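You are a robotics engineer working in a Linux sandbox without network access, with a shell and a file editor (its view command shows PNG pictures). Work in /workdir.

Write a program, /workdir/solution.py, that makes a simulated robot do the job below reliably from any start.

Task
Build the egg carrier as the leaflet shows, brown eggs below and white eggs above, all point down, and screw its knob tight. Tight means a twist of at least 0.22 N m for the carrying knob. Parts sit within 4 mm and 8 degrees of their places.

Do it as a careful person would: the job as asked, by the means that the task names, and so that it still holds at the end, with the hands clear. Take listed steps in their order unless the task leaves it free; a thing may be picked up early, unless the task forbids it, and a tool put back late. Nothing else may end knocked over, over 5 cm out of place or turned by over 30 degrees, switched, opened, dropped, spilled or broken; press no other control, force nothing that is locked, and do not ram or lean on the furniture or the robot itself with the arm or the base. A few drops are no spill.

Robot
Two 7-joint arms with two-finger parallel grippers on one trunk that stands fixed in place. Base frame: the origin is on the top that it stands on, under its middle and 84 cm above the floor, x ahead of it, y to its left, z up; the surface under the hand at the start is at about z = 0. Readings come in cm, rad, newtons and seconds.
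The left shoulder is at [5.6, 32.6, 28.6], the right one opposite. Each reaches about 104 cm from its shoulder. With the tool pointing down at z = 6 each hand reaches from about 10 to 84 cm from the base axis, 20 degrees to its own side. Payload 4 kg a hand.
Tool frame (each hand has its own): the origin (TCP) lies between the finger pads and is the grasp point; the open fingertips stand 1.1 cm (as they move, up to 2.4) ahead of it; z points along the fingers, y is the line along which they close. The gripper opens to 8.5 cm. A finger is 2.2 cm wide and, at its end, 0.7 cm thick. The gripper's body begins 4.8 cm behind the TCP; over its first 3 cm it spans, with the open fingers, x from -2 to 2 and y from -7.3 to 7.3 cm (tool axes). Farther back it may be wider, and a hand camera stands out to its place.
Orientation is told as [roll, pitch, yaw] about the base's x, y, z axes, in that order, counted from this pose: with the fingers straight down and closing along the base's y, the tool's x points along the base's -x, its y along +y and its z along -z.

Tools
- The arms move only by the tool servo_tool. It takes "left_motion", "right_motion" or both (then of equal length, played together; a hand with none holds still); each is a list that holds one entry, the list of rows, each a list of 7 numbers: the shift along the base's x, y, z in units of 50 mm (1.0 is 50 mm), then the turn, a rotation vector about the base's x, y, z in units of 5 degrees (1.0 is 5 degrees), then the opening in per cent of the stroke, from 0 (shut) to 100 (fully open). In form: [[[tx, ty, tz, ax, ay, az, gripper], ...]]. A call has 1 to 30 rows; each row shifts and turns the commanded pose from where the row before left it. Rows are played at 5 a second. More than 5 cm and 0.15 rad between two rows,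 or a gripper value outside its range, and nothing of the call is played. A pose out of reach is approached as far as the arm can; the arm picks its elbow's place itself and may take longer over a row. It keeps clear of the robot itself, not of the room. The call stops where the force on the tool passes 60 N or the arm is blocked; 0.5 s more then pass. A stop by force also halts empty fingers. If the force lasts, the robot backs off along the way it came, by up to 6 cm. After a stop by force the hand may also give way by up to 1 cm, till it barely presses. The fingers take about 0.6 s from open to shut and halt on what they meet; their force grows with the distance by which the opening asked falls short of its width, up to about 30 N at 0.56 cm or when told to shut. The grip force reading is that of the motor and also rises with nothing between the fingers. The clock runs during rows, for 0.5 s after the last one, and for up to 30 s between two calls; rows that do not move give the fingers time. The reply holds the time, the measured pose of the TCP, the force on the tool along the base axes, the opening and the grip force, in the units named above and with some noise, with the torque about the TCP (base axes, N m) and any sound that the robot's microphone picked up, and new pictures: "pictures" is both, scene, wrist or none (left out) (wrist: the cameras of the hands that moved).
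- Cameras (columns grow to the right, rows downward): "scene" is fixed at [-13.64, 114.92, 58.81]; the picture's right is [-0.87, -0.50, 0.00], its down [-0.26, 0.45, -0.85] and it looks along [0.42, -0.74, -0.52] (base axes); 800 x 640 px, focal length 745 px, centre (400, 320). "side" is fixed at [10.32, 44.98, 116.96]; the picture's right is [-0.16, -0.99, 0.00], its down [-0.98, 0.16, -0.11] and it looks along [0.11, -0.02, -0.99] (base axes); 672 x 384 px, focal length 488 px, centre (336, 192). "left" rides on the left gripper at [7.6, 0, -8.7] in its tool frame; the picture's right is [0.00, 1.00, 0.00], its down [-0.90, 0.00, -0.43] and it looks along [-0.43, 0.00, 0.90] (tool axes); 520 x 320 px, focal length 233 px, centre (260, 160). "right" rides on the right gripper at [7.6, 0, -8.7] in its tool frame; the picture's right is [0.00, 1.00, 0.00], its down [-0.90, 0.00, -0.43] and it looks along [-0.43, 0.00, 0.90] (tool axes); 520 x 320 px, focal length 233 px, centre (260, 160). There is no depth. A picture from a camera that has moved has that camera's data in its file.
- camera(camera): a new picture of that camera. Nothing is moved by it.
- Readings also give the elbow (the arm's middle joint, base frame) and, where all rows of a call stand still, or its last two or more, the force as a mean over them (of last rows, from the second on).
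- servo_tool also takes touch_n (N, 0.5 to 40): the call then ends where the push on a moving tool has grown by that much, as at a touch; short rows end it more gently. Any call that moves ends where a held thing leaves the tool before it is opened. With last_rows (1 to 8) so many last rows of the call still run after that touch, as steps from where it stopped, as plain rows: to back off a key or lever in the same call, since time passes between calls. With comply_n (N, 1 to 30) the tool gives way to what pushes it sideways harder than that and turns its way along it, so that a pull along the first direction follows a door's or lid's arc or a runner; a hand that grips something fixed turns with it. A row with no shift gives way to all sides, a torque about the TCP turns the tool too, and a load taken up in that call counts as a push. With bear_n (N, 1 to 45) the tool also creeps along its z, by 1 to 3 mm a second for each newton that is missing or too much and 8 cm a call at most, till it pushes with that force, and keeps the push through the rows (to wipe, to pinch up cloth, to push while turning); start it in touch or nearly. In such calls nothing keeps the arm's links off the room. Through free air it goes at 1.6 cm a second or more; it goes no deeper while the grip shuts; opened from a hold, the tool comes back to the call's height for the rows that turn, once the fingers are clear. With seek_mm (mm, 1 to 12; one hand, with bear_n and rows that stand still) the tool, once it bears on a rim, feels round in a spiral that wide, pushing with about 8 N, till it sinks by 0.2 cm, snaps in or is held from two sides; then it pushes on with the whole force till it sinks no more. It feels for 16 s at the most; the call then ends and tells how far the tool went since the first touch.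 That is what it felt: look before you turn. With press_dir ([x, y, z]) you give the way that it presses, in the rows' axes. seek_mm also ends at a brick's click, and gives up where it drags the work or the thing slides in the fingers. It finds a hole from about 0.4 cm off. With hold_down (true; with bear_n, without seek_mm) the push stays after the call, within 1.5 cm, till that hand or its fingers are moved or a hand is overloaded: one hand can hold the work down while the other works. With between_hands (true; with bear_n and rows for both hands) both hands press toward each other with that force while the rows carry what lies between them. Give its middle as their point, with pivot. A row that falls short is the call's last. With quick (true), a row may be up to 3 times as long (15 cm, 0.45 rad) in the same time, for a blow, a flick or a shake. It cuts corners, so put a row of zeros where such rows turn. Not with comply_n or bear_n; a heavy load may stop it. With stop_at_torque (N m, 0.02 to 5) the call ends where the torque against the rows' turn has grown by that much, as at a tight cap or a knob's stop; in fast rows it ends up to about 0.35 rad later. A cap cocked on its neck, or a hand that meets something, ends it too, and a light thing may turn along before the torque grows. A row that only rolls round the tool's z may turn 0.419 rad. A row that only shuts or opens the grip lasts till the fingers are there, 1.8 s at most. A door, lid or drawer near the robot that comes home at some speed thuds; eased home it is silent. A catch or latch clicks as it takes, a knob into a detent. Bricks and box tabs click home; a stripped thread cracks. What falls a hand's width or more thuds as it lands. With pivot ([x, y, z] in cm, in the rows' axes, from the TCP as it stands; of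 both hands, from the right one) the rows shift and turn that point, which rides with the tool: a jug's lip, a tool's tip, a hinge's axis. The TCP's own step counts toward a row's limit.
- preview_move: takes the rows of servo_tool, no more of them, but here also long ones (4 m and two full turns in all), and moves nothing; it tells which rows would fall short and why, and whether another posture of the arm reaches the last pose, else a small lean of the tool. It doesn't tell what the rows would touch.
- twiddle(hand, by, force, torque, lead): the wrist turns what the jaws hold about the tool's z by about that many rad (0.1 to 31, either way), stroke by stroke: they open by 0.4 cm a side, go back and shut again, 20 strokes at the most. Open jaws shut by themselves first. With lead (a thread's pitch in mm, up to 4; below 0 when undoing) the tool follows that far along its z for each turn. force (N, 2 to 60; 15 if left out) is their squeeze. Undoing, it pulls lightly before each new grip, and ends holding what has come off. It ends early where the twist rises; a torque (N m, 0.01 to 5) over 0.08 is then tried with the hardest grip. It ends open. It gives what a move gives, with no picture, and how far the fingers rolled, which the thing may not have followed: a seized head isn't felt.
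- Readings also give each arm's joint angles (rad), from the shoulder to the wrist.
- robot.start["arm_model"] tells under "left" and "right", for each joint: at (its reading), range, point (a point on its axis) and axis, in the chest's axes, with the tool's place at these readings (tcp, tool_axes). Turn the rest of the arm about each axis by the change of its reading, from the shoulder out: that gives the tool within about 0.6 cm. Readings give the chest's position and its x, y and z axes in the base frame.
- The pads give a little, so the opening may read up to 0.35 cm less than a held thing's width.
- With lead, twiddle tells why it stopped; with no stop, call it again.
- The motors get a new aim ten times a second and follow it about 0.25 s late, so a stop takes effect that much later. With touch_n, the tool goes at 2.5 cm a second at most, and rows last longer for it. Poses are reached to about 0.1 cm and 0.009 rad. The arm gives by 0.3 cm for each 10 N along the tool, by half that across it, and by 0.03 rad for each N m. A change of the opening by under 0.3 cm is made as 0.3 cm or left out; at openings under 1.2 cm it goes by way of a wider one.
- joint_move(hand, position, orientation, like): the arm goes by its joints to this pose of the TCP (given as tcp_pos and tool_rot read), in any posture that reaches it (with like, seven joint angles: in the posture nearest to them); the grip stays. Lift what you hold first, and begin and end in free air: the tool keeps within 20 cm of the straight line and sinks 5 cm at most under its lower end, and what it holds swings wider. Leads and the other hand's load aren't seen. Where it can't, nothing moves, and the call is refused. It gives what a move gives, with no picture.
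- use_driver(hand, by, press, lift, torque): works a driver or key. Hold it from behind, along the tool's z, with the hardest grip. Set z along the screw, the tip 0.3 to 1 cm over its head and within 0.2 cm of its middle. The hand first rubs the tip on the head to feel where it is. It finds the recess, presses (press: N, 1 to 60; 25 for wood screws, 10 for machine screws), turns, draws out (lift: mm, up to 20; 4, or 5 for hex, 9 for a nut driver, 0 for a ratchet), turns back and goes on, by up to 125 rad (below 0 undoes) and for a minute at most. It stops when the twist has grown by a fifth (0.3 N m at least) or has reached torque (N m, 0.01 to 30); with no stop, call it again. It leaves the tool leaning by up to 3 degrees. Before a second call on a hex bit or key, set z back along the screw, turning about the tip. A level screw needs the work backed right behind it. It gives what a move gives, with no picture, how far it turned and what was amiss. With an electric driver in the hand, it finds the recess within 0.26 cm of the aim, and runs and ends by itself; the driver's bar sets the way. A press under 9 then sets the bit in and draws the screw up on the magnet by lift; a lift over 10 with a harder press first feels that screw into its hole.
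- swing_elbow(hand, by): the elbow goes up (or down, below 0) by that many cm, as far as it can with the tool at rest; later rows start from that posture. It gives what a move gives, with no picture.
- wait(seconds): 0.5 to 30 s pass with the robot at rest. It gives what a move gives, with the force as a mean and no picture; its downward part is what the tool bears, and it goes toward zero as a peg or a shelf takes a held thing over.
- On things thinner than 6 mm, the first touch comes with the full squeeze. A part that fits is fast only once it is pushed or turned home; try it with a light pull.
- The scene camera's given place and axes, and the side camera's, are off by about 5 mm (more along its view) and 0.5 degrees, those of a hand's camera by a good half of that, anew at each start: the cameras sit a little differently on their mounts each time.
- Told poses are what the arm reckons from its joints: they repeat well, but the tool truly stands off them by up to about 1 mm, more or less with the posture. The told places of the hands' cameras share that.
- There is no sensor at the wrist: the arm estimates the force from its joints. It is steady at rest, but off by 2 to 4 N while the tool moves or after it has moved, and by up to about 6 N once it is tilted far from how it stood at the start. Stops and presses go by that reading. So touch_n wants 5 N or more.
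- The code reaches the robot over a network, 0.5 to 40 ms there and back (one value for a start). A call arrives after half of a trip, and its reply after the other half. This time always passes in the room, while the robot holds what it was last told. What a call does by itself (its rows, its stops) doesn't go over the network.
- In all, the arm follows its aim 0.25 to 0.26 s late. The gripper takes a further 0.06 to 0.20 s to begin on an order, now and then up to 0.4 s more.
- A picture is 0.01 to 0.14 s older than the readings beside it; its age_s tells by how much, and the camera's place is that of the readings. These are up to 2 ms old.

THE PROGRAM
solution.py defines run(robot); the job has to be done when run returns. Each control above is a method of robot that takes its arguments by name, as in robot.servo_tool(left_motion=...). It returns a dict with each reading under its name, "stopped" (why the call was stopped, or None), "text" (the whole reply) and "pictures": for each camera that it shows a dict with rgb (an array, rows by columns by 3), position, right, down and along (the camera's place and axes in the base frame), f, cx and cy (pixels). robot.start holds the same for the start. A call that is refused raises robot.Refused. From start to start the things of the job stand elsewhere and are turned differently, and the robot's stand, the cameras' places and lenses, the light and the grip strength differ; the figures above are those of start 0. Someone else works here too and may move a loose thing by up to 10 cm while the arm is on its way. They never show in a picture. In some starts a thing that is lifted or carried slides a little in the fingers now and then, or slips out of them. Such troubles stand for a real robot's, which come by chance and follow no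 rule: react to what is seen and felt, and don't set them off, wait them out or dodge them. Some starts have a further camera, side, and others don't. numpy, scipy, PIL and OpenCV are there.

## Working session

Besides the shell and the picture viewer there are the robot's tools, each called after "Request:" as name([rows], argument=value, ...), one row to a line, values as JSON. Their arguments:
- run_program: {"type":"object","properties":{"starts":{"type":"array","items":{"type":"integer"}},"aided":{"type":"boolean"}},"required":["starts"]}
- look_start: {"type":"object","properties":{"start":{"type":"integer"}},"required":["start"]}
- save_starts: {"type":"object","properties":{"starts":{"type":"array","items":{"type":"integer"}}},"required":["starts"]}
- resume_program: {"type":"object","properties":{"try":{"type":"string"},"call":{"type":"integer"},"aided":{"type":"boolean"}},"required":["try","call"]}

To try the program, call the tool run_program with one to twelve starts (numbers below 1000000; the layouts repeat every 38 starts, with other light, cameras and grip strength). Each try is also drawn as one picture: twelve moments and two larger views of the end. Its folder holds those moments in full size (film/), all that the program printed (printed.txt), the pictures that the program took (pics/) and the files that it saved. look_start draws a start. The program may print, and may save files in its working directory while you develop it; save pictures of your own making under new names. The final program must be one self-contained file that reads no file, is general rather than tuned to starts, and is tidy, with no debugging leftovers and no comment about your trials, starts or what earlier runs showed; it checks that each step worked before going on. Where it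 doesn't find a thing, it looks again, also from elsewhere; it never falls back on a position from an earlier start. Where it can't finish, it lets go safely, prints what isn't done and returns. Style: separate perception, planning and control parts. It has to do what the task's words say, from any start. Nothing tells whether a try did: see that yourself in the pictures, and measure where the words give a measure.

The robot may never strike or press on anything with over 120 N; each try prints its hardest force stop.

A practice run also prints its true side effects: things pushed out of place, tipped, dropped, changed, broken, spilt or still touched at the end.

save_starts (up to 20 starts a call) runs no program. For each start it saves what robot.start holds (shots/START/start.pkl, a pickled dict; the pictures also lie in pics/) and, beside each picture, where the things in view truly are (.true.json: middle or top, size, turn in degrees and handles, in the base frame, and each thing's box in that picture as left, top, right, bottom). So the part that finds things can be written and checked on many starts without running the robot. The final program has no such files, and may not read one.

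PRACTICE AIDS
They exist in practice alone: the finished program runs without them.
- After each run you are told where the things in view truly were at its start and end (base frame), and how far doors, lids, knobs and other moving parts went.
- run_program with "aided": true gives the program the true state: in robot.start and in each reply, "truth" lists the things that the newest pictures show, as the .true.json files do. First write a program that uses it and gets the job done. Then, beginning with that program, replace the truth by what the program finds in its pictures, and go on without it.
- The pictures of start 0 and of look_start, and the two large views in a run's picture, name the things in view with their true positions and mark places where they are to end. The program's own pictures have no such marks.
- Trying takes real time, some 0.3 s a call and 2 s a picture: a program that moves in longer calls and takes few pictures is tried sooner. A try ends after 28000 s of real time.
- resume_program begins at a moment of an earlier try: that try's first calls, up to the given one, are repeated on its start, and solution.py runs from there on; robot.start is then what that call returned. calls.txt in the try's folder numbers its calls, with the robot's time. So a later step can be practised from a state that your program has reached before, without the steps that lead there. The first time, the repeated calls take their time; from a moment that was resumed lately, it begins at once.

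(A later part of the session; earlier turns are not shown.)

```bash
cd /workdir; ls; wc -l src/*.py; cat mk.sh; cat src/a_head.py src/a_log.py src/b_parts.py
```

```text
__pycache__
base_x.py
col_t.py
dev.py
drift.npy
ed.py
exp
jm.npy
kin_t.py
log.txt
meas.py
meas1.py
meas2.py
mk.sh
ov_t.py
p1.py
pics
room2.py
room3.py
room_t.py
rs.py
runs
shots
solution.py
src
src_bak1
src_bak2
st.py
start0
sv.py
t1.py
t10.py
t11.py
t12.py
t13.py
t14.py
t15.py
t16.py
t17.py
t18.py
t19.py
t2.py
t20.py
t21.py
t3.py
t4.py
t5.py
t6.py
t7.py
t8.py
t9.py
tl.py
tools_truth.py
view
    67 src/a_head.py
    22 src/a_log.py
   332 src/b_parts.py
   178 src/c_robot.py
   302 src/d1_outline.py
   168 src/d2_find.py
    67 src/d3_track.py
   200 src/e1_space.py
   244 src/e2_grasp.py
   134 src/f_arm.py
   209 src/g_rig.py
   185 src/h_hand.py
   125 src/i_job.py
  2233 total
#!/bin/bash
# usage: mk.sh files... -> solution.py
out=/workdir/solution.py; : > $out
first=1
for f in "$@"; do [ $first = 1 ] || printf '\n\n' >> $out; first=0; cat $f >> $out; done
python -m py_compile $out
"""Builds the egg carrier of the leaflet with the left arm and its hand camera.

The file has five parts: models (parts, robot, kitchen), perception, planning,
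control, and the job itself.  Lengths are in cm, in the robot's base frame.
"""
from dataclasses import dataclass, field, replace
from functools import cache, cached_property
from itertools import groupby, islice

import cv2
import numpy as np
from scipy.spatial.transform import Rotation

X, Y, UP = np.eye(3)
TOOL_DOWN = np.diag([-1.0, 1.0, -1.0])


def unit(v):
    v = np.asarray(v, float)
    return v / np.maximum(np.linalg.norm(v, axis=-1, keepdims=True), 1e-12)


def length(v):
    return np.sqrt((np.asarray(v, float) ** 2).sum(-1))


def turn(rotvec):
    return Rotation.from_rotvec(rotvec).as_matrix()


def turn_between(a, b):
    """Rotation vector(s) that take the orientation a to the orientation b."""
    return Rotation.from_matrix(b @ np.swapaxes(a, -1, -2)).as_rotvec()


def spin(degrees):
    """Rotation(s) about the vertical."""
    return turn(np.multiply.outer(np.radians(degrees), UP))


def upright_to(axis):
    """The least rotation that takes the vertical to this axis."""
    normal = np.cross(UP, axis)
    if length(normal) < 1e-9:
        return np.eye(3) if axis[2] > 0 else turn(np.pi * X)
    return turn(unit(normal) * np.arctan2(length(normal), axis[2]))


def angle(a, b):
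    """Angle between two directions, in degrees."""
    return np.degrees(np.arccos(np.clip((unit(a) * unit(b)).sum(-1), -1, 1)))


def tool_axes(heading, tilt):
    """Tool orientation(s): turned by heading about the vertical, and tilted about the
    closing line so that the camera sinks (tilt > 0) or rises (tilt < 0).  In degrees."""
    return spin(heading) @ turn(np.multiply.outer(-np.radians(tilt), Y)) @ TOOL_DOWN


def grid(*values):
    """All combinations of the values, as one flat array for each."""
    return [axis.ravel().astype(float) for axis in np.meshgrid(*values, indexing="ij")]


def circle(radius, z=0.0, n=48, centre=(0.0, 0.0)):
    a = np.arange(n) * 2 * np.pi / n
    return np.stack([centre[0] + radius * np.cos(a), centre[1] + radius * np.sin(a), np.full(n, z)], 1)
import time  # DEV
np.set_printoptions(precision=2, suppress=True, linewidth=200)  # DEV
CLOCK, TRUTH = [0.0, 0, 0], []  # DEV
def log(*a): print(f'[{CLOCK[1]} p{CLOCK[2]} t{CLOCK[0]:.0f} c{time.process_time():.0f}]', *[round(float(x), 2) if isinstance(x, (float, np.floating)) else x for x in a], file=open('log.txt', 'a'))  # DEV
def tell(part):  # DEV
    near = [t for t in TRUTH if part.kind.split()[-1] in t['name'] and length(part.p - t['centre']) < 3]  # DEV
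    t = min(near, key=lambda t: length(part.p - t['centre']), default=None)  # DEV
    yaw = f" yaw {np.degrees(np.arctan2(part.R[1, 0], part.R[0, 0])) % 60:.1f}" if part.shape.hole_ring else ''  # DEV
    return f"{part.kind} {part.p} lean {part.lean:.1f}{yaw}" + (f" (err {part.p - t['centre']} true {t['tilt']}" + (f" yaw {t['yaw'] % 60:.1f})" if yaw else ')') if t else '')  # DEV
import json  # DEV
RESUME = None  # DEV
def checkpoint(job):  # DEV
    w, rig, dump = job.world, job.rig, lambda ps: [(p.kind, p.p.tolist(), p.R.tolist()) for p in ps]  # DEV
    readings = {f'{a.side}_{k}': v for a in (rig.arm, rig.idle) for k, v in (('joint angles', a.q.tolist()), ('tcp_pos', a.p.tolist()), ('gripper_width', a.width), ('torque', [0, 0, 0]), ('tool_rot', Rotation.from_matrix(a.R @ TOOL_DOWN).as_euler('xyz').tolist()))}  # DEV
    print(json.dumps(dict(call=CLOCK[1], fixed=dump([w.tray, w.stand]), loose=dump(w.loose), built=dump(w.built), mount=rig.arm.mount.tolist(), arm_model=rig.robot.start['arm_model'], chest=rig.robot.start['chest position'], readings=dict(readings, time_s=CLOCK[0])), default=lambda a: a.tolist()), file=open('states.txt', 'a'))  # DEV
def restore(job):  # DEV
    load = lambda key: [Part(k, np.array(p), np.array(R)) for k, p, R in RESUME[key]]  # DEV
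    job.rig.world = w = World(load('fixed')[0]); w.stand, w.loose, w.built = load('fixed')[1], load('loose'), load('built')  # DEV
    job.rig.arm.mount[:] = RESUME['mount']; CLOCK[1] = RESUME['call']; RESUME['step'] = 0  # DEV
def resumed_past(job, kind):  # DEV
    RESUME['step'] += 6 if kind.endswith('egg') else 1  # DEV
    return RESUME['step'] <= len(RESUME['built'])  # DEV
# =============================================================================
# Models: the parts and the kitchen
# =============================================================================

@dataclass(frozen=True, eq=False)
class Solid:
    """A box, drum or egg-like ellipsoid, with the berth that the robot gives it."""
    form: str
    p: np.ndarray
    half: tuple
    R: np.ndarray = field(default_factory=lambda: np.eye(3))
    berth: float = 0.0

    def distance(self, points):
        local, half = (points - self.p) @ self.R, np.array(self.half)
        if self.form == "egg":
            scaled = length(local / half)
            return scaled * (scaled - 1) / np.maximum(length(local / half ** 2), 1e-9)
        if self.form == "drum":
            out = np.stack([length(local[..., :2]) - half[0], np.abs(local[..., 2]) - half[2]], -1)
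        else:
            out = np.abs(local) - half
        return length(np.maximum(out, 0)) + np.minimum(out.max(-1), 0)

    def chord(self, points, eye):
        """How much of the line from each point to the eye runs inside."""
        start, way = (points - self.p) @ self.R / self.half, (eye - points) @ self.R / self.half
        enter, leave = 0.0, 1.0
        for axes in {"box": ([0], [1], [2]), "drum": ([0, 1], [2]), "egg": ([0, 1, 2],)}[self.form]:
            a = (way[..., axes] ** 2).sum(-1) + 1e-12
            b = (start[..., axes] * way[..., axes]).sum(-1)
            root = np.sqrt(np.maximum(b * b - a * ((start[..., axes] ** 2).sum(-1) - 1), 0))
            enter, leave = np.maximum(enter, (-b - root) / a), np.minimum(leave, (root - b) / a)
        return np.maximum(leave - enter, 0) * length(eye - points)


def box(low, high, berth=0.0):
    low, high = np.array(low, float), np.array(high, float)
    return Solid("box", (low + high) / 2, tuple((high - low) / 2), berth=berth)


def bar(a, b, radius, berth=0.0):
    a, b = np.array(a, float), np.array(b, float)
    return Solid("drum", (a + b) / 2, (radius, radius, length(b - a) / 2), upright_to(unit(b - a)), berth)


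@dataclass(frozen=True)
class Shape:
    """A round part: its profile (radius, height above its middle) from the underside round to
    the top, the width and the stretch of its axis at which it is gripped, and the ring of six
    holes that it may have."""
    profile: tuple
    grip: tuple = ()
    hole_ring: float = 0.0
    hole_radius: float = 0.0

    @cached_property
    def drums(self):
        """Radius, bottom and top of the drums that enclose it."""
        return [(max(r, s), a, b) for (r, a), (s, b) in zip(self.profile, self.profile[1:]) if b > a]

    @cached_property
    def radius(self):
        return max(r for r, _ in self.profile)

    @cached_property
    def half_height(self):
        return -min(z for _, z in self.profile)


def egg_shape(radius=2.14, half=2.85, taper=0.105):
    t = np.linspace(0, np.pi, 61)
    return Shape(tuple(zip(radius * np.sin(t) * (1 - taper * np.cos(t)), -half * np.cos(t))), (2 * radius, 0.3, 0.3))


def bored(*outside):
    """The profile of a part that slides on the post."""
    low, high = outside[0][1], outside[-1][1]
    return (BORE, low + 0.3), (BORE, low), *outside, (BORE, high), (BORE, high - 0.3)


BORE, POST_RADIUS, POST_LENGTH = 0.5, 0.45, 18.4
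SHAPES = {
    "brown egg": egg_shape(),
    "white egg": egg_shape(),
    "short spacer": Shape(bored((1.0, -1.0), (1.0, 1.0)), (2.0, -1.0, 1.0)),
    "long spacer": Shape(bored((1.0, -2.1), (1.0, 2.1)), (2.0, -2.1, 2.1)),
    "plate": Shape(bored((7.8, -1.1), (7.8, -0.75), (1.1, -0.75), (1.1, 1.1)), (2.2, -0.75, 1.1), 5.3, 1.85),
    "lid": Shape(bored((5.8, -1.1), (5.8, -0.75), (1.1, -0.75), (1.1, 1.1)), (2.2, -0.75, 1.1), 3.6, 0.8),
    "knob": Shape(((0.45, -1.5), (0.45, -1.8), (0.95, -1.8), (0.95, -0.3), (1.8, 0.0), (1.8, 1.4), (1.4, 1.8), (0, 1.8)),
                  (3.6, 0.0, 1.4)),
    "stand": Shape(((0, -0.6), (6.0, -0.6), (6.0, 0.6), (POST_RADIUS, 0.6), (POST_RADIUS, 17.2),
                    (0.4, 17.2), (0.4, 0.6 + POST_LENGTH), (0, 0.6 + POST_LENGTH))),
    "tray": Shape(((0, -1.0), (15.3, -1.0))),
}
TRAY_HALF = (12.2, 9.2, 1.0)
TRAY_HOLES = np.array([(x, y, 1.0) for x in (-9, -3, 3, 9) for y in (-6, 0, 6)], float)
EGG_WAIST = 0.3         # the widest ring lies this far above an egg's middle
EGG_SEAT = 1.2          # an egg's middle above the hole that it sits in
EGG_LYING = 80          # degrees by which a lying egg leans
MAT_TOP = 1.4
LOW_LAYER = 7.5         # no loose part reaches higher
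HOLES_HEADING = 90      # the leaflet has a hole of each plate and of the lid in this direction
BILL = ["short spacer", "plate", *["brown egg"] * 6, "long spacer", "plate", *["white egg"] * 6,
        "long spacer", "lid", "knob"]       # in the order of the leaflet's steps


@dataclass(eq=False)
class Part:
    """A thing of the job; the third column of R is its axis, up when it is the right way up."""
    kind: str
    p: np.ndarray
    R: np.ndarray = field(default_factory=lambda: np.eye(3))

    @property
    def shape(self):
        return SHAPES[self.kind]

    @property
    def axis(self):
        return self.R[:, 2]

    @property
    def lean(self):
        return angle(self.axis, UP)

    @property
    def is_egg(self):
        return self.kind.endswith("egg")

    @property
    def is_spacer(self):
        return self.kind.endswith("spacer")

    @property
    def hole_turn(self):
        """By how many degrees its holes stand off the leaflet's direction."""
        return (np.degrees(np.arctan2(self.R[1, 0], self.R[0, 0])) - HOLES_HEADING + 30) % 60 - 30

    def at(self, local):
        return self.p + np.asarray(local, float) @ self.R.T

    def moved(self, p, R):
        """This part, given in the frame p, R, as seen from the base."""
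        return Part(self.kind, p + R @ self.p, R @ self.R)

    def seen_from(self, p, R):
        return Part(self.kind, (self.p - p) @ R, R.T @ self.R)

    def shifted(self, by):
        return Part(self.kind, self.p + by, self.R)

    def turned(self, R, pivot):
        return Part(self.kind, pivot + R @ (self.p - pivot), R @ self.R)

    def take_pose(self, other):
        self.p, self.R = other.p, other.R

    def holes(self):
        if self.kind == "tray":
            return self.at(TRAY_HOLES)
        return self.at(circle(self.shape.hole_ring, self.shape.drums[0][2], 6))

    def drop(self):
        """How far its lowest point lies under its middle."""
        r, z = np.array(self.shape.profile).T
        return np.max(r * length(self.axis[:2]) - z * self.axis[2])

    def solids(self, berth=0.0):
        if self.is_egg:
            half = self.shape.radius, self.shape.radius, self.shape.half_height - 0.05
            return [Solid("egg", self.at(0.12 * UP), half, self.R, berth)]
        if self.kind == "tray":
            return [Solid("box", self.p, TRAY_HALF, self.R, berth)]
        return [Solid("drum", self.at((a + b) / 2 * UP), (r, r, (b - a) / 2), self.R, berth)
                for r, a, b in self.shape.drums]

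    def balls(self):
        """Balls (x, y, z, radius) that outline the part."""
        if self.is_egg:
            local = [(0, 0, EGG_WAIST, self.shape.radius), (0, 0, 1.0, 1.85), (0, 0, -0.6, 1.9), (0, 0, -1.35, 1.5)]
        else:
            local = [(x, y, z, 0.0) for r, a, b in self.shape.drums for z in np.linspace(a, b, 1 + round(b - a))
                     for x, y, _ in circle(r, n=max(8, round(5 * r)))]
            local += [(x, y, z, 0.3) for r, a, _ in self.shape.drums for ring in np.arange(2.0, r - 0.5, 1.6)
                      for x, y, z in circle(ring, a + 0.3, round(3.5 * ring))]
        local = np.array(local, float)
        return np.hstack([self.at(local[:, :3]), local[:, 3:]])


class Kitchen:
    """The fixed furnishing round the mat.  The robot stands somewhere along the counter, so
    all of it is laid out from the place of the egg tray, which the cameras give."""

    def __init__(self, tray):
        self.origin = tray.p * (1, 1, 0) - (6.0, 19.3, 0)
        self.mat = self._box((-9.0, -57.5, 0), (21.0, 29.5, MAT_TOP))
        self.counter = self._box((-35, -170, -10), (45, 31.5, 0))
        slope = turn(np.radians(28) * Y)
        self.leaflet = Solid("box", self.origin + (31.4, -19.8, 13.5), (0.5, 21.0, 15.6), slope, 0.15)
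        self.behind_leaflet = [self._box((25.5, -41, 0), (45, 1, 3))]
        self.pegs = [self._post(16.4, y, 0.35, 2.5, 0.15) for y in (-22.5, -16.5, -10.5)]
        self.clutter = [
            self._post(34.3, 11.8, 5.95, 17.5, 0.15),          # canister
            self._post(26.0, -52.0, 3.7, 24.0, 0.6),           # washing-up liquid
            self._post(33.0, -46.5, 4.8, 29.5, 0.6),           # spray bottle
            self._post(23.5, -65.0, 6.0, 16.5, 0.6),           # jug
            self._box((-8.5, -99, 0), (19.5, -71, 11.5), 0.6),  # pan
            self._box((20, -130, 0), (45, -68, 22), 1.0),      # colander and tubs
            self._box((30, -68, 0), (45, -50, 32), 1.0),       # bottles
        ]
        self.walls = [
            self._box((13.7, -10.5, 46.5), (45, 46, 140), 1.6),   # shelf with the dish rack
            self._box((15.5, -115, 45.5), (45, -10, 140), 1.6),   # spice shelves
            self._box((28, -13, 36), (45, -7, 47), 1.0),          # shelf brackets
            self._box((44, -200, -10), (60, 200, 140), 1.5),      # back wall
            self._box((19.5, 44.5, -84), (45, 160, 140), 1.5),    # side wall
        ]

    def _box(self, low, high, berth=0.0):
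        return box(self.origin + low, self.origin + high, berth)

    def _post(self, x, y, radius, height, berth):
        return bar(self.origin + (x, y, 0), self.origin + (x, y, height), radius, berth)

    def solids(self):
        return [self.mat, self.counter, self.leaflet] + self.pegs + self.clutter + self.walls


class Obstacles:
    """Distances to a set of solids."""

    def __init__(self, solids):
        self.solids = list(solids)
        middles = np.array([s.p for s in self.solids]).reshape(-1, 3)
        spans = np.array([np.abs(s.R) @ s.half + s.berth for s in self.solids]).reshape(-1, 3)
        self.low, self.high = middles - spans, middles + spans

    def clearance(self, centres, radii, limit=3.0):
        """The least gap, up to the limit, of each of n groups of balls (n, m, 3)."""
        gaps = np.full(len(centres), limit)
        if not len(centres):
            return gaps
        reach = np.broadcast_to(radii, centres.shape[1:2]) + limit
        low, high = (centres - reach[:, None]).min(1), (centres + reach[:, None]).max(1)
        near = ((low[:, None] < self.high) & (high[:, None] > self.low)).all(2)
        for k in np.flatnonzero(near.any(0)):
            rows, solid = near[:, k], self.solids[k]
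            gaps[rows] = np.minimum(gaps[rows], (solid.distance(centres[rows]) - radii).min(1) - solid.berth)
        return gaps

    def hide(self, points, eye):
        """Which of the points cannot be seen from the eye."""
        hidden = np.zeros(len(points), bool)
        if len(points) and self.solids:
            middle = points.mean(0)
            way, spread = unit(eye - middle), length(points - middle).max()
            offset, size = (self.low + self.high) / 2 - middle, length(self.high - self.low) / 2 + spread
            along = np.clip(offset @ way, 0, length(eye - middle))
            for k in np.flatnonzero(length(offset - along[:, None] * way) < size):
                hidden |= self.solids[k].chord(points, eye) > 0.35
        return hidden


class World:
    """What is known of the scene: the fixtures, the loose parts and the parts built in."""

    def __init__(self, tray):
        self.tray, self.kitchen, self.stand = tray, Kitchen(tray), None
        self.loose, self.built = [], []

    def parts(self):
        return [part for part in (self.tray, self.stand, *self.built, *self.loose) if part]

    def solids(self, without=()):
        return self.kitchen.solids() + [s for part in self.parts() if part not in without for s in part.solids()]

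    def room(self, *without):
        return Obstacles(self.solids(without))

    def floor(self, points, reach=0.0):
        """Height of the highest surface that could bear a thing within the reach of these points."""
        height = np.zeros(np.shape(points)[:-1])
        for base in [self.kitchen.mat] + [part.solids()[0] for part in (self.tray, self.stand) if part]:
            level = np.asarray(points) * (1, 1, 0) + base.p[2] * UP
            height = np.where(base.distance(level) < reach, np.maximum(height, base.p[2] + base.half[2]), height)
        return height

    def holes(self):
        """The holes in which an egg can sit."""
        return np.vstack([part.holes() for part in (self.tray, *self.built) if part.kind in ("tray", "plate")])

    @property
    def post_top(self):
        return self.stand.at(self.stand.shape.profile[-1][1] * UP)[2]

    def next_on_post(self, kind):
        """The pose in which a part comes to lie on the stack."""
        stacked = [part for part in (self.stand, *self.built) if not part.is_egg]
        height = stacked[-1].p[2] + stacked[-1].shape.half_height + SHAPES[kind].half_height
        return Part(kind, self.stand.p * (1, 1, 0) + height * UP, spin(HOLES_HEADING))

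    def tier(self):
        """The uppermost plate and what has been built in since."""
        return self.built[max(k for k, part in enumerate(self.built) if part.kind == "plate"):]

    def over_plate(self, part):
        return part.is_egg and any(other.kind == "plate" and length(other.p - part.p) < 6.5 for other in self.built)

    def turn_round_post(self, parts, degrees):
        for part in parts:
            part.take_pose(part.turned(spin(degrees), self.stand.p))

    def forget(self, part):
        self.loose, self.built = ([other for other in parts if other is not part] for parts in (self.loose, self.built))

    def on_post(self, part):
        return not part.is_egg and length((part.p - self.stand.p)[:2]) < 0.8 and part.lean < 15

    def missing(self, kind):
        return BILL.count(kind) - sum(part.kind == kind for part in self.parts())

    def spots(self, pitch, area=None):
        """Points on the counter and the mat that the furnishing leaves free: all round the job, or
        within an area given by its middle and radius."""
        x, y = grid(np.arange(-28, 38, pitch), np.arange(-68, 32, pitch))
        points = self.kitchen.origin + np.stack([x, y, 0 * x], 1)
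        if area is not None:
            points = points[length((points - area[0])[:, :2]) < area[1]]
        points[:, 2] = self.floor(points)
        furnishing = Obstacles(self.kitchen.clutter + [self.kitchen.leaflet] + self.kitchen.behind_leaflet)
        return points[furnishing.clearance(points[:, None] + UP, np.zeros(1)) > 0]
```

```bash
cd /workdir; cat src/h_hand.py src/i_job.py
```

```text
# =============================================================================
# Control: picking up and putting down
# =============================================================================

KNOB_TORQUE, KNOB_LEAD = 0.3, 1.25      # N m, and mm a turn
POST_SHOULDER = 1.8                     # the post widens this far under its top


class Handler:
    """Picks parts up and puts them down.  stroke is the grasp to which the hand has come down, if any."""

    def __init__(self, rig, scout):
        self.rig, self.scout, self.arm = rig, scout, rig.arm
        self.stroke = None

    def withdraw(self):
        """Goes straight up to where the hand came down from; an empty hand opens first."""
        arm, grasp = self.arm, self.stroke
        if grasp:
            if arm.held is None and arm.asked < grasp.opening - 0.3:
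                arm.fingers(grasp.opening)
            for _ in range(3):
                if arm.line(arm.aim[0] * (1, 1, 0) + (grasp.p[2] + grasp.rise) * UP, step=1.5):
                    break
            self.stroke = None

    def pick(self, part, grasps):
        """Takes a loose part by one of the grasps.  Tells whether the arm got to one."""
        rig, arm, world = self.rig, self.arm, self.rig.world
        number = rig.travel(grasp.q for grasp in grasps)
        if number is None:
            return False
        view = rig.snap()
        seen = locate(part, view, rig.room(part), world)
        if self.scout.drop_stale([other for other in world.loose if other is not part and length(other.p - part.p) < 11], [view]):
            raise Lost(part.p)
        world.forget(part)
        if seen is None:
            raise Lost(part.p)
        self.stroke = grasp = grasps[number].following(part, seen)
        arm.asked = grasp.opening
        arm.line(grasp.p + (grasp.rise - 1) * UP, grasp.R)
        if arm.lower(grasp.rise - 1, 2.5, step=0.35) > 0.2:
            raise Lost(part.p)
        part = locate(seen, rig.snap(), rig.room(), world)
        if part is None or length(part.p - seen.p) > 0.35 or not arm.grip(part, grasp.width):
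            log('  MISSED', arm.width)  # DEV
            raise Lost(seen.p)
        log('  gripped', arm.width, 'tool lean', angle(arm.R[:, 2], -UP), 'q', arm.q)  # DEV
        arm.held, rig.views = squeezed(part.seen_from(arm.p, arm.R), not part.is_egg), []
        self.withdraw()
        return True

    def put(self, target):
        """Sets the held part down in the target pose, or screws it there.  Tells whether it let go of it there."""
        world = self.rig.world
        self.stroke = grasp = self._hover(target)
        if grasp is None:
            return False
        self.arm.line(grasp.p + (grasp.rise - 0.7) * UP, grasp.R, step=0.7)
        if target.kind == "knob" and world.on_post(target):
            done = self._screw(grasp)
        else:
            done = self._thread(grasp, target) if world.on_post(target) else self._set_down(grasp, target)
        if done:
            self.arm.release(grasp.opening)
            self.rig.views = []
        self.withdraw()
        return done

    def put_anywhere(self):
        """Sets the held part down on a free spot, however it lies in the fingers.  Returns the spot."""
        rig, arm = self.rig, self.arm
        spot = rig.planner(arm.held).free_spots()[0]
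        heading, tilt = grid(np.arange(0, 360, 30), (-40, -20, 0, 20, 40))
        R = tool_axes(heading, tilt)
        depth = -(carried(arm.body(), 0 * R[:, 0], R)[..., 2] - arm.body()[:, 3]).min(1)
        p = spot - (R @ arm.held.p) * (1, 1, 0) + (LOW_LAYER + 1.5 + depth[:, None]) * UP
        costs = depth + R[:, 2] @ arm.held.p + angle(R @ arm.held.axis, UP) / 30
        rig.travel(good_postures(rig.space(arm), arm.q, p, R, costs, arm.body()))
        lowest = (carried(arm.body(), arm.p[None], arm.R[None])[0, :, 2] - arm.body()[:, 3]).min()
        drop = lowest - rig.world.floor(arm.p)
        self.stroke = Grasp(arm.p - drop * UP, arm.R, arm.q, drop, arm.width, arm.width + 1.5)
        arm.lower(drop + 1.0, 2.5)
        arm.release(self.stroke.opening)
        self.withdraw()
        return arm.p

    def _see_held(self, view):
        """Notes how the held part lies in the fingers.  Tells whether the picture shows that."""
        arm = self.arm
        held = in_hand(arm.held, arm.p, arm.R, view, self.rig.world.room())
        arm.held = held or arm.held
        return held is not None

    def _hover(self, target):
        """Brings the held part over the target.  Returns the grasp that sets it there, or None."""
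        rig, arm, world = self.rig, self.arm, self.rig.world
        for _ in range(4):
            grasps = list(rig.planner(target).reach(target, Grips.of(arm.held, arm.width), True).grasps())
            number = rig.travel(grasp.q for grasp in grasps)
            if number is None:
                log('  no grasp at target', len(grasps))  # DEV
                return None
            planned, view = grasps[number], rig.snap()
            goal = arm.held.moved(planned.p, planned.R)
            if not self._see_held(view):
                return None
            if world.over_plate(target):
                tier = world.tier()
                world.turn_round_post(tier + [target, goal], turn_on_post(tier, [view], [rig.room(part) for part in tier]))
            elif world.on_post(target):
                stand = fit(world.stand, np.array([0.03, 0.03, 1e-3, 1e-4, 1e-4, 1e-4]), [view], rig.room(world.stand), NEAR_REACHES)
                log('  post seen', stand.p - world.stand.p)  # DEV
            grasp = planned.following(arm.held.moved(planned.p, planned.R), goal, with_holes=bool(target.shape.hole_ring))
            if grasp.near(planned):
                break
        log('  hover tool lean', angle(grasp.R[:, 2], -UP), 'q', arm.q)  # DEV
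        return grasp

    def _set_down(self, grasp, target):
        """Lowers the part into a hole or onto the mat.  An egg turns its plate to the leaflet's direction."""
        arm, world = self.arm, self.rig.world
        if arm.lower(arm.aim[0][2] - grasp.p[2], 1.3, step=0.2, touch=6) > 0.35:
            return False
        if world.over_plate(target):
            self._turn_round_post(world.tier() + [target], -world.tier()[0].hole_turn)
        return True

    def _turn_round_post(self, parts, degrees):
        """Turns the hand, and these parts with it, round the post, as far as the arm has room for that."""
        rig, arm = self.rig, self.arm
        space = Space(arm.chain, rig.world.solids(rig.world.built + [rig.world.stand]) + rig.fixtures(arm))
        (p, R), post, q, poses = arm.aim, rig.world.stand.p, arm.q[None], []
        steps = round(abs(degrees) / 1.5)
        for Q in spin(np.arange(1, steps + 1) * degrees / max(steps, 1)) if steps else ():
            pose = post + Q @ (p - post), Q @ R
            q, gap, slack = space.follow(q, [pose])
            if min(gap[0], space.hand_gap(pose[0][None], pose[1][None], hand_body(arm.width))[0]) < 0.4 or slack[0] < 0.03:
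                break
            poses.append(pose)
        if poses:
            arm.play(poses, touch_n=8)
            log('  turned', degrees, 'got', np.degrees(turn_between(R, arm.aim[1])[2]))  # DEV
            rig.world.turn_round_post(parts, np.degrees(turn_between(R, arm.aim[1])[2]))

    def _enter(self, height):
        """Lowers the held part onto the post till the tool is at that height, feeling for the hole where it sticks."""
        arm = self.arm
        for _ in range(3):
            if arm.p[2] < height + 0.1 or arm.lower(arm.aim[0][2] - height, 4.0, touch=6) < 0.1:
                return True
            arm.seek()
        return arm.p[2] < height + 0.1

    def _thread(self, grasp, target):
        """Slides the part down the post onto the stack, its holes in the leaflet's direction."""
        arm, seat = self.arm, grasp.p[2]
        if not self._enter(seat + grasp.rise - OVER_POST - POST_SHOULDER - 0.5):
            return False
        if arm.p[2] > seat + 0.8:
            arm.line(arm.aim[0] * (1, 1, 0) + (seat + 0.6) * UP, step=0.8, comply_n=3)
        if self._see_held(self.rig.snap()):
            part = arm.held.moved(arm.p, arm.R)
            seat = arm.p[2] - np.clip(part.p[2] - target.p[2], -0.3, 2.0)
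            if target.shape.hole_ring:
                self._turn_round_post([], -part.hole_turn)
        left = arm.lower(arm.aim[0][2] - seat + 0.25, 2.0, step=0.15, touch=6)
        log('  seated', left - 0.25, 'tool off plan', arm.p - grasp.p)  # DEV
        return left < 0.8

    def _screw(self, grasp):
        """Sets the knob on the post's thread and turns it till it is tight."""
        arm, rim = self.arm, grasp.p[2] + grasp.rise - OVER_POST
        if not self._enter(rim - 0.45):
            return False
        arm.lower(arm.aim[0][2] - grasp.p[2], 2.0, step=0.15, touch=6)
        log('  knob on', arm.p - grasp.p)  # DEV
        for _ in range(6):
            arm.twiddle(12.5, KNOB_TORQUE, KNOB_LEAD)
            log('  twiddled', arm.p - grasp.p)  # DEV
            as_built(self.rig.world.next_on_post("knob"), [self.rig.snap()], self.rig.room())  # DEV
            if arm.stopped:
                break
        return True
# =============================================================================
# The job
# =============================================================================

class Job:
    """Goes through the leaflet's steps, and checks each before the next."""

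    ATTEMPTS = 10

    def __init__(self, robot):
        self.rig = Rig(robot)
        self.scout = Scout(self.rig)
        self.handler = Handler(self.rig, self.scout)

    @property
    def world(self):
        return self.rig.world

    def build(self):
        if RESUME: restore(self)  # DEV
        else:  # DEV
            self.scout.survey()  # DEV
        #KEEP self.scout.survey()
        for kind, _ in groupby(BILL):
            if RESUME and resumed_past(self, kind): continue  # DEV
            if kind.endswith("egg"):
                self.fill_plate(kind)
            else:
                self.place(self.world.next_on_post(kind))
        self.rig.look_round(self.world.built[-3:], 26, 2)  # DEV
        for part in self.world.built: as_built(part, self.rig.views, self.rig.room(part))  # DEV
        self.rig.rest(self.rig.arm)

    def fill_plate(self, kind):
        """Puts an egg in each hole of the uppermost plate, till all of them are seen to sit well."""
        world, plate = self.world, self.world.tier()[0]
        order = self.rig.planner(Part(kind, plate.p)).hole_order(plate)
        for _ in range(4):
            for hole in order:
                goal = Part(kind, plate.holes()[hole] + EGG_SEAT * UP)
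                if all(length(part.p - goal.p) > 2 for part in world.built):
                    self.place(goal)
            self.scout.inspect_tier()
            if len(world.tier()) == 1 + len(order):
                return
        raise Stuck(f"the {kind}s don't all sit well")

    def place(self, goal):
        """Gets a part into its place in the carrier, whatever happens to it on the way."""
        for _ in range(self.ATTEMPTS):
            log('== PLACE', goal.kind, goal.p); checkpoint(self)  # DEV
            try:
                if self._move_toward(goal) and self._confirm(goal):
                    return
            except Lost as loss:
                log('  LOST', loss.place)  # DEV
                self.handler.withdraw()
                if length((loss.place - goal.p)[:2]) < 4 and self.world.missing(goal.kind) and self._confirm(goal):
                    return
                self.scout.find(BILL, loss.place)
        raise Stuck(f"a {goal.kind} couldn't be put in its place")

    def _candidates(self, goal):
        """The loose parts that could go to the goal: one that is there already, then those that stand
        upright, the ones outside the tray first."""
        world = self.world
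        return sorted((part for part in world.loose if part.kind == goal.kind),
                      key=lambda part: (length(part.p - goal.p) > 2, part.lean > 15,
                                        world.floor(part.p) > MAT_TOP, length(part.p - goal.p)))

    def _move_toward(self, goal):
        """Takes a part to the goal, or to a stage on its way there.  Tells whether it went to the goal."""
        if not self._candidates(goal):
            self.scout.find([goal.kind])
        if not self._candidates(goal):
            raise Stuck(f"a {goal.kind} wasn't found")
        for part in self._candidates(goal):
            if part.lean > 3:
                self.scout.examine(part)
            grasps, target = self.rig.planner(part).transfer(goal)
            log('  take', tell(part), len(grasps), 'to', 'goal' if target is goal else tell(target))  # DEV
            if self.handler.pick(part, grasps):
                break
        else:
            raise Stuck(f"no {goal.kind} can be reached")
        if not any(self.handler.put(target) for _ in range(2)):
            raise Lost(self.handler.put_anywhere())
        if target is not goal:
            self.world.loose.append(target)
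            if target.lean <= 3:
                self.scout.examine(target)
        return target is goal

    def _confirm(self, goal):
        """Looks whether the part is in its place, from other sides too if need be, and counts it in if so."""
        rig, room = self.rig, self.rig.room()
        for look in (lambda: [rig.snap()], lambda: rig.look_round([goal], 16 + goal.shape.radius, 2) or rig.views):
            seen = as_built(goal, look(), room)
            if seen and abs(seen.p[2] - goal.p[2]) < (0.7 if goal.is_egg else 0.33):
                self.world.built.append(goal)
                return True
        self.scout.find([goal.kind], goal.p)
        return False

    def give_up(self, reason):
        """Lets go of what the hand holds, clears the work, and tells what is left to do."""
        try:
            self.handler.withdraw()
            if self.rig.arm.held is not None:
                self.handler.put_anywhere()
            if self.world:
                self.rig.rest(self.rig.arm)
        except (Lost, self.rig.robot.Refused):
            print("The hand couldn't be cleared as planned.")
        left = BILL[len(self.world.built):] if self.world else BILL
        print(f"Not finished: {reason}.  Still to be put in: {', '.join(left)}.")


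def run(robot):
    if RESUME: robot.start.setdefault('arm_model', RESUME['arm_model']); robot.start.setdefault('chest position', RESUME['chest']); [robot.start.setdefault(k, v) for k, v in RESUME['readings'].items()]  # DEV
    job = Job(robot)
    try:
        job.build()
    except (Stuck, robot.Refused) as reason:
        job.give_up(reason)
```

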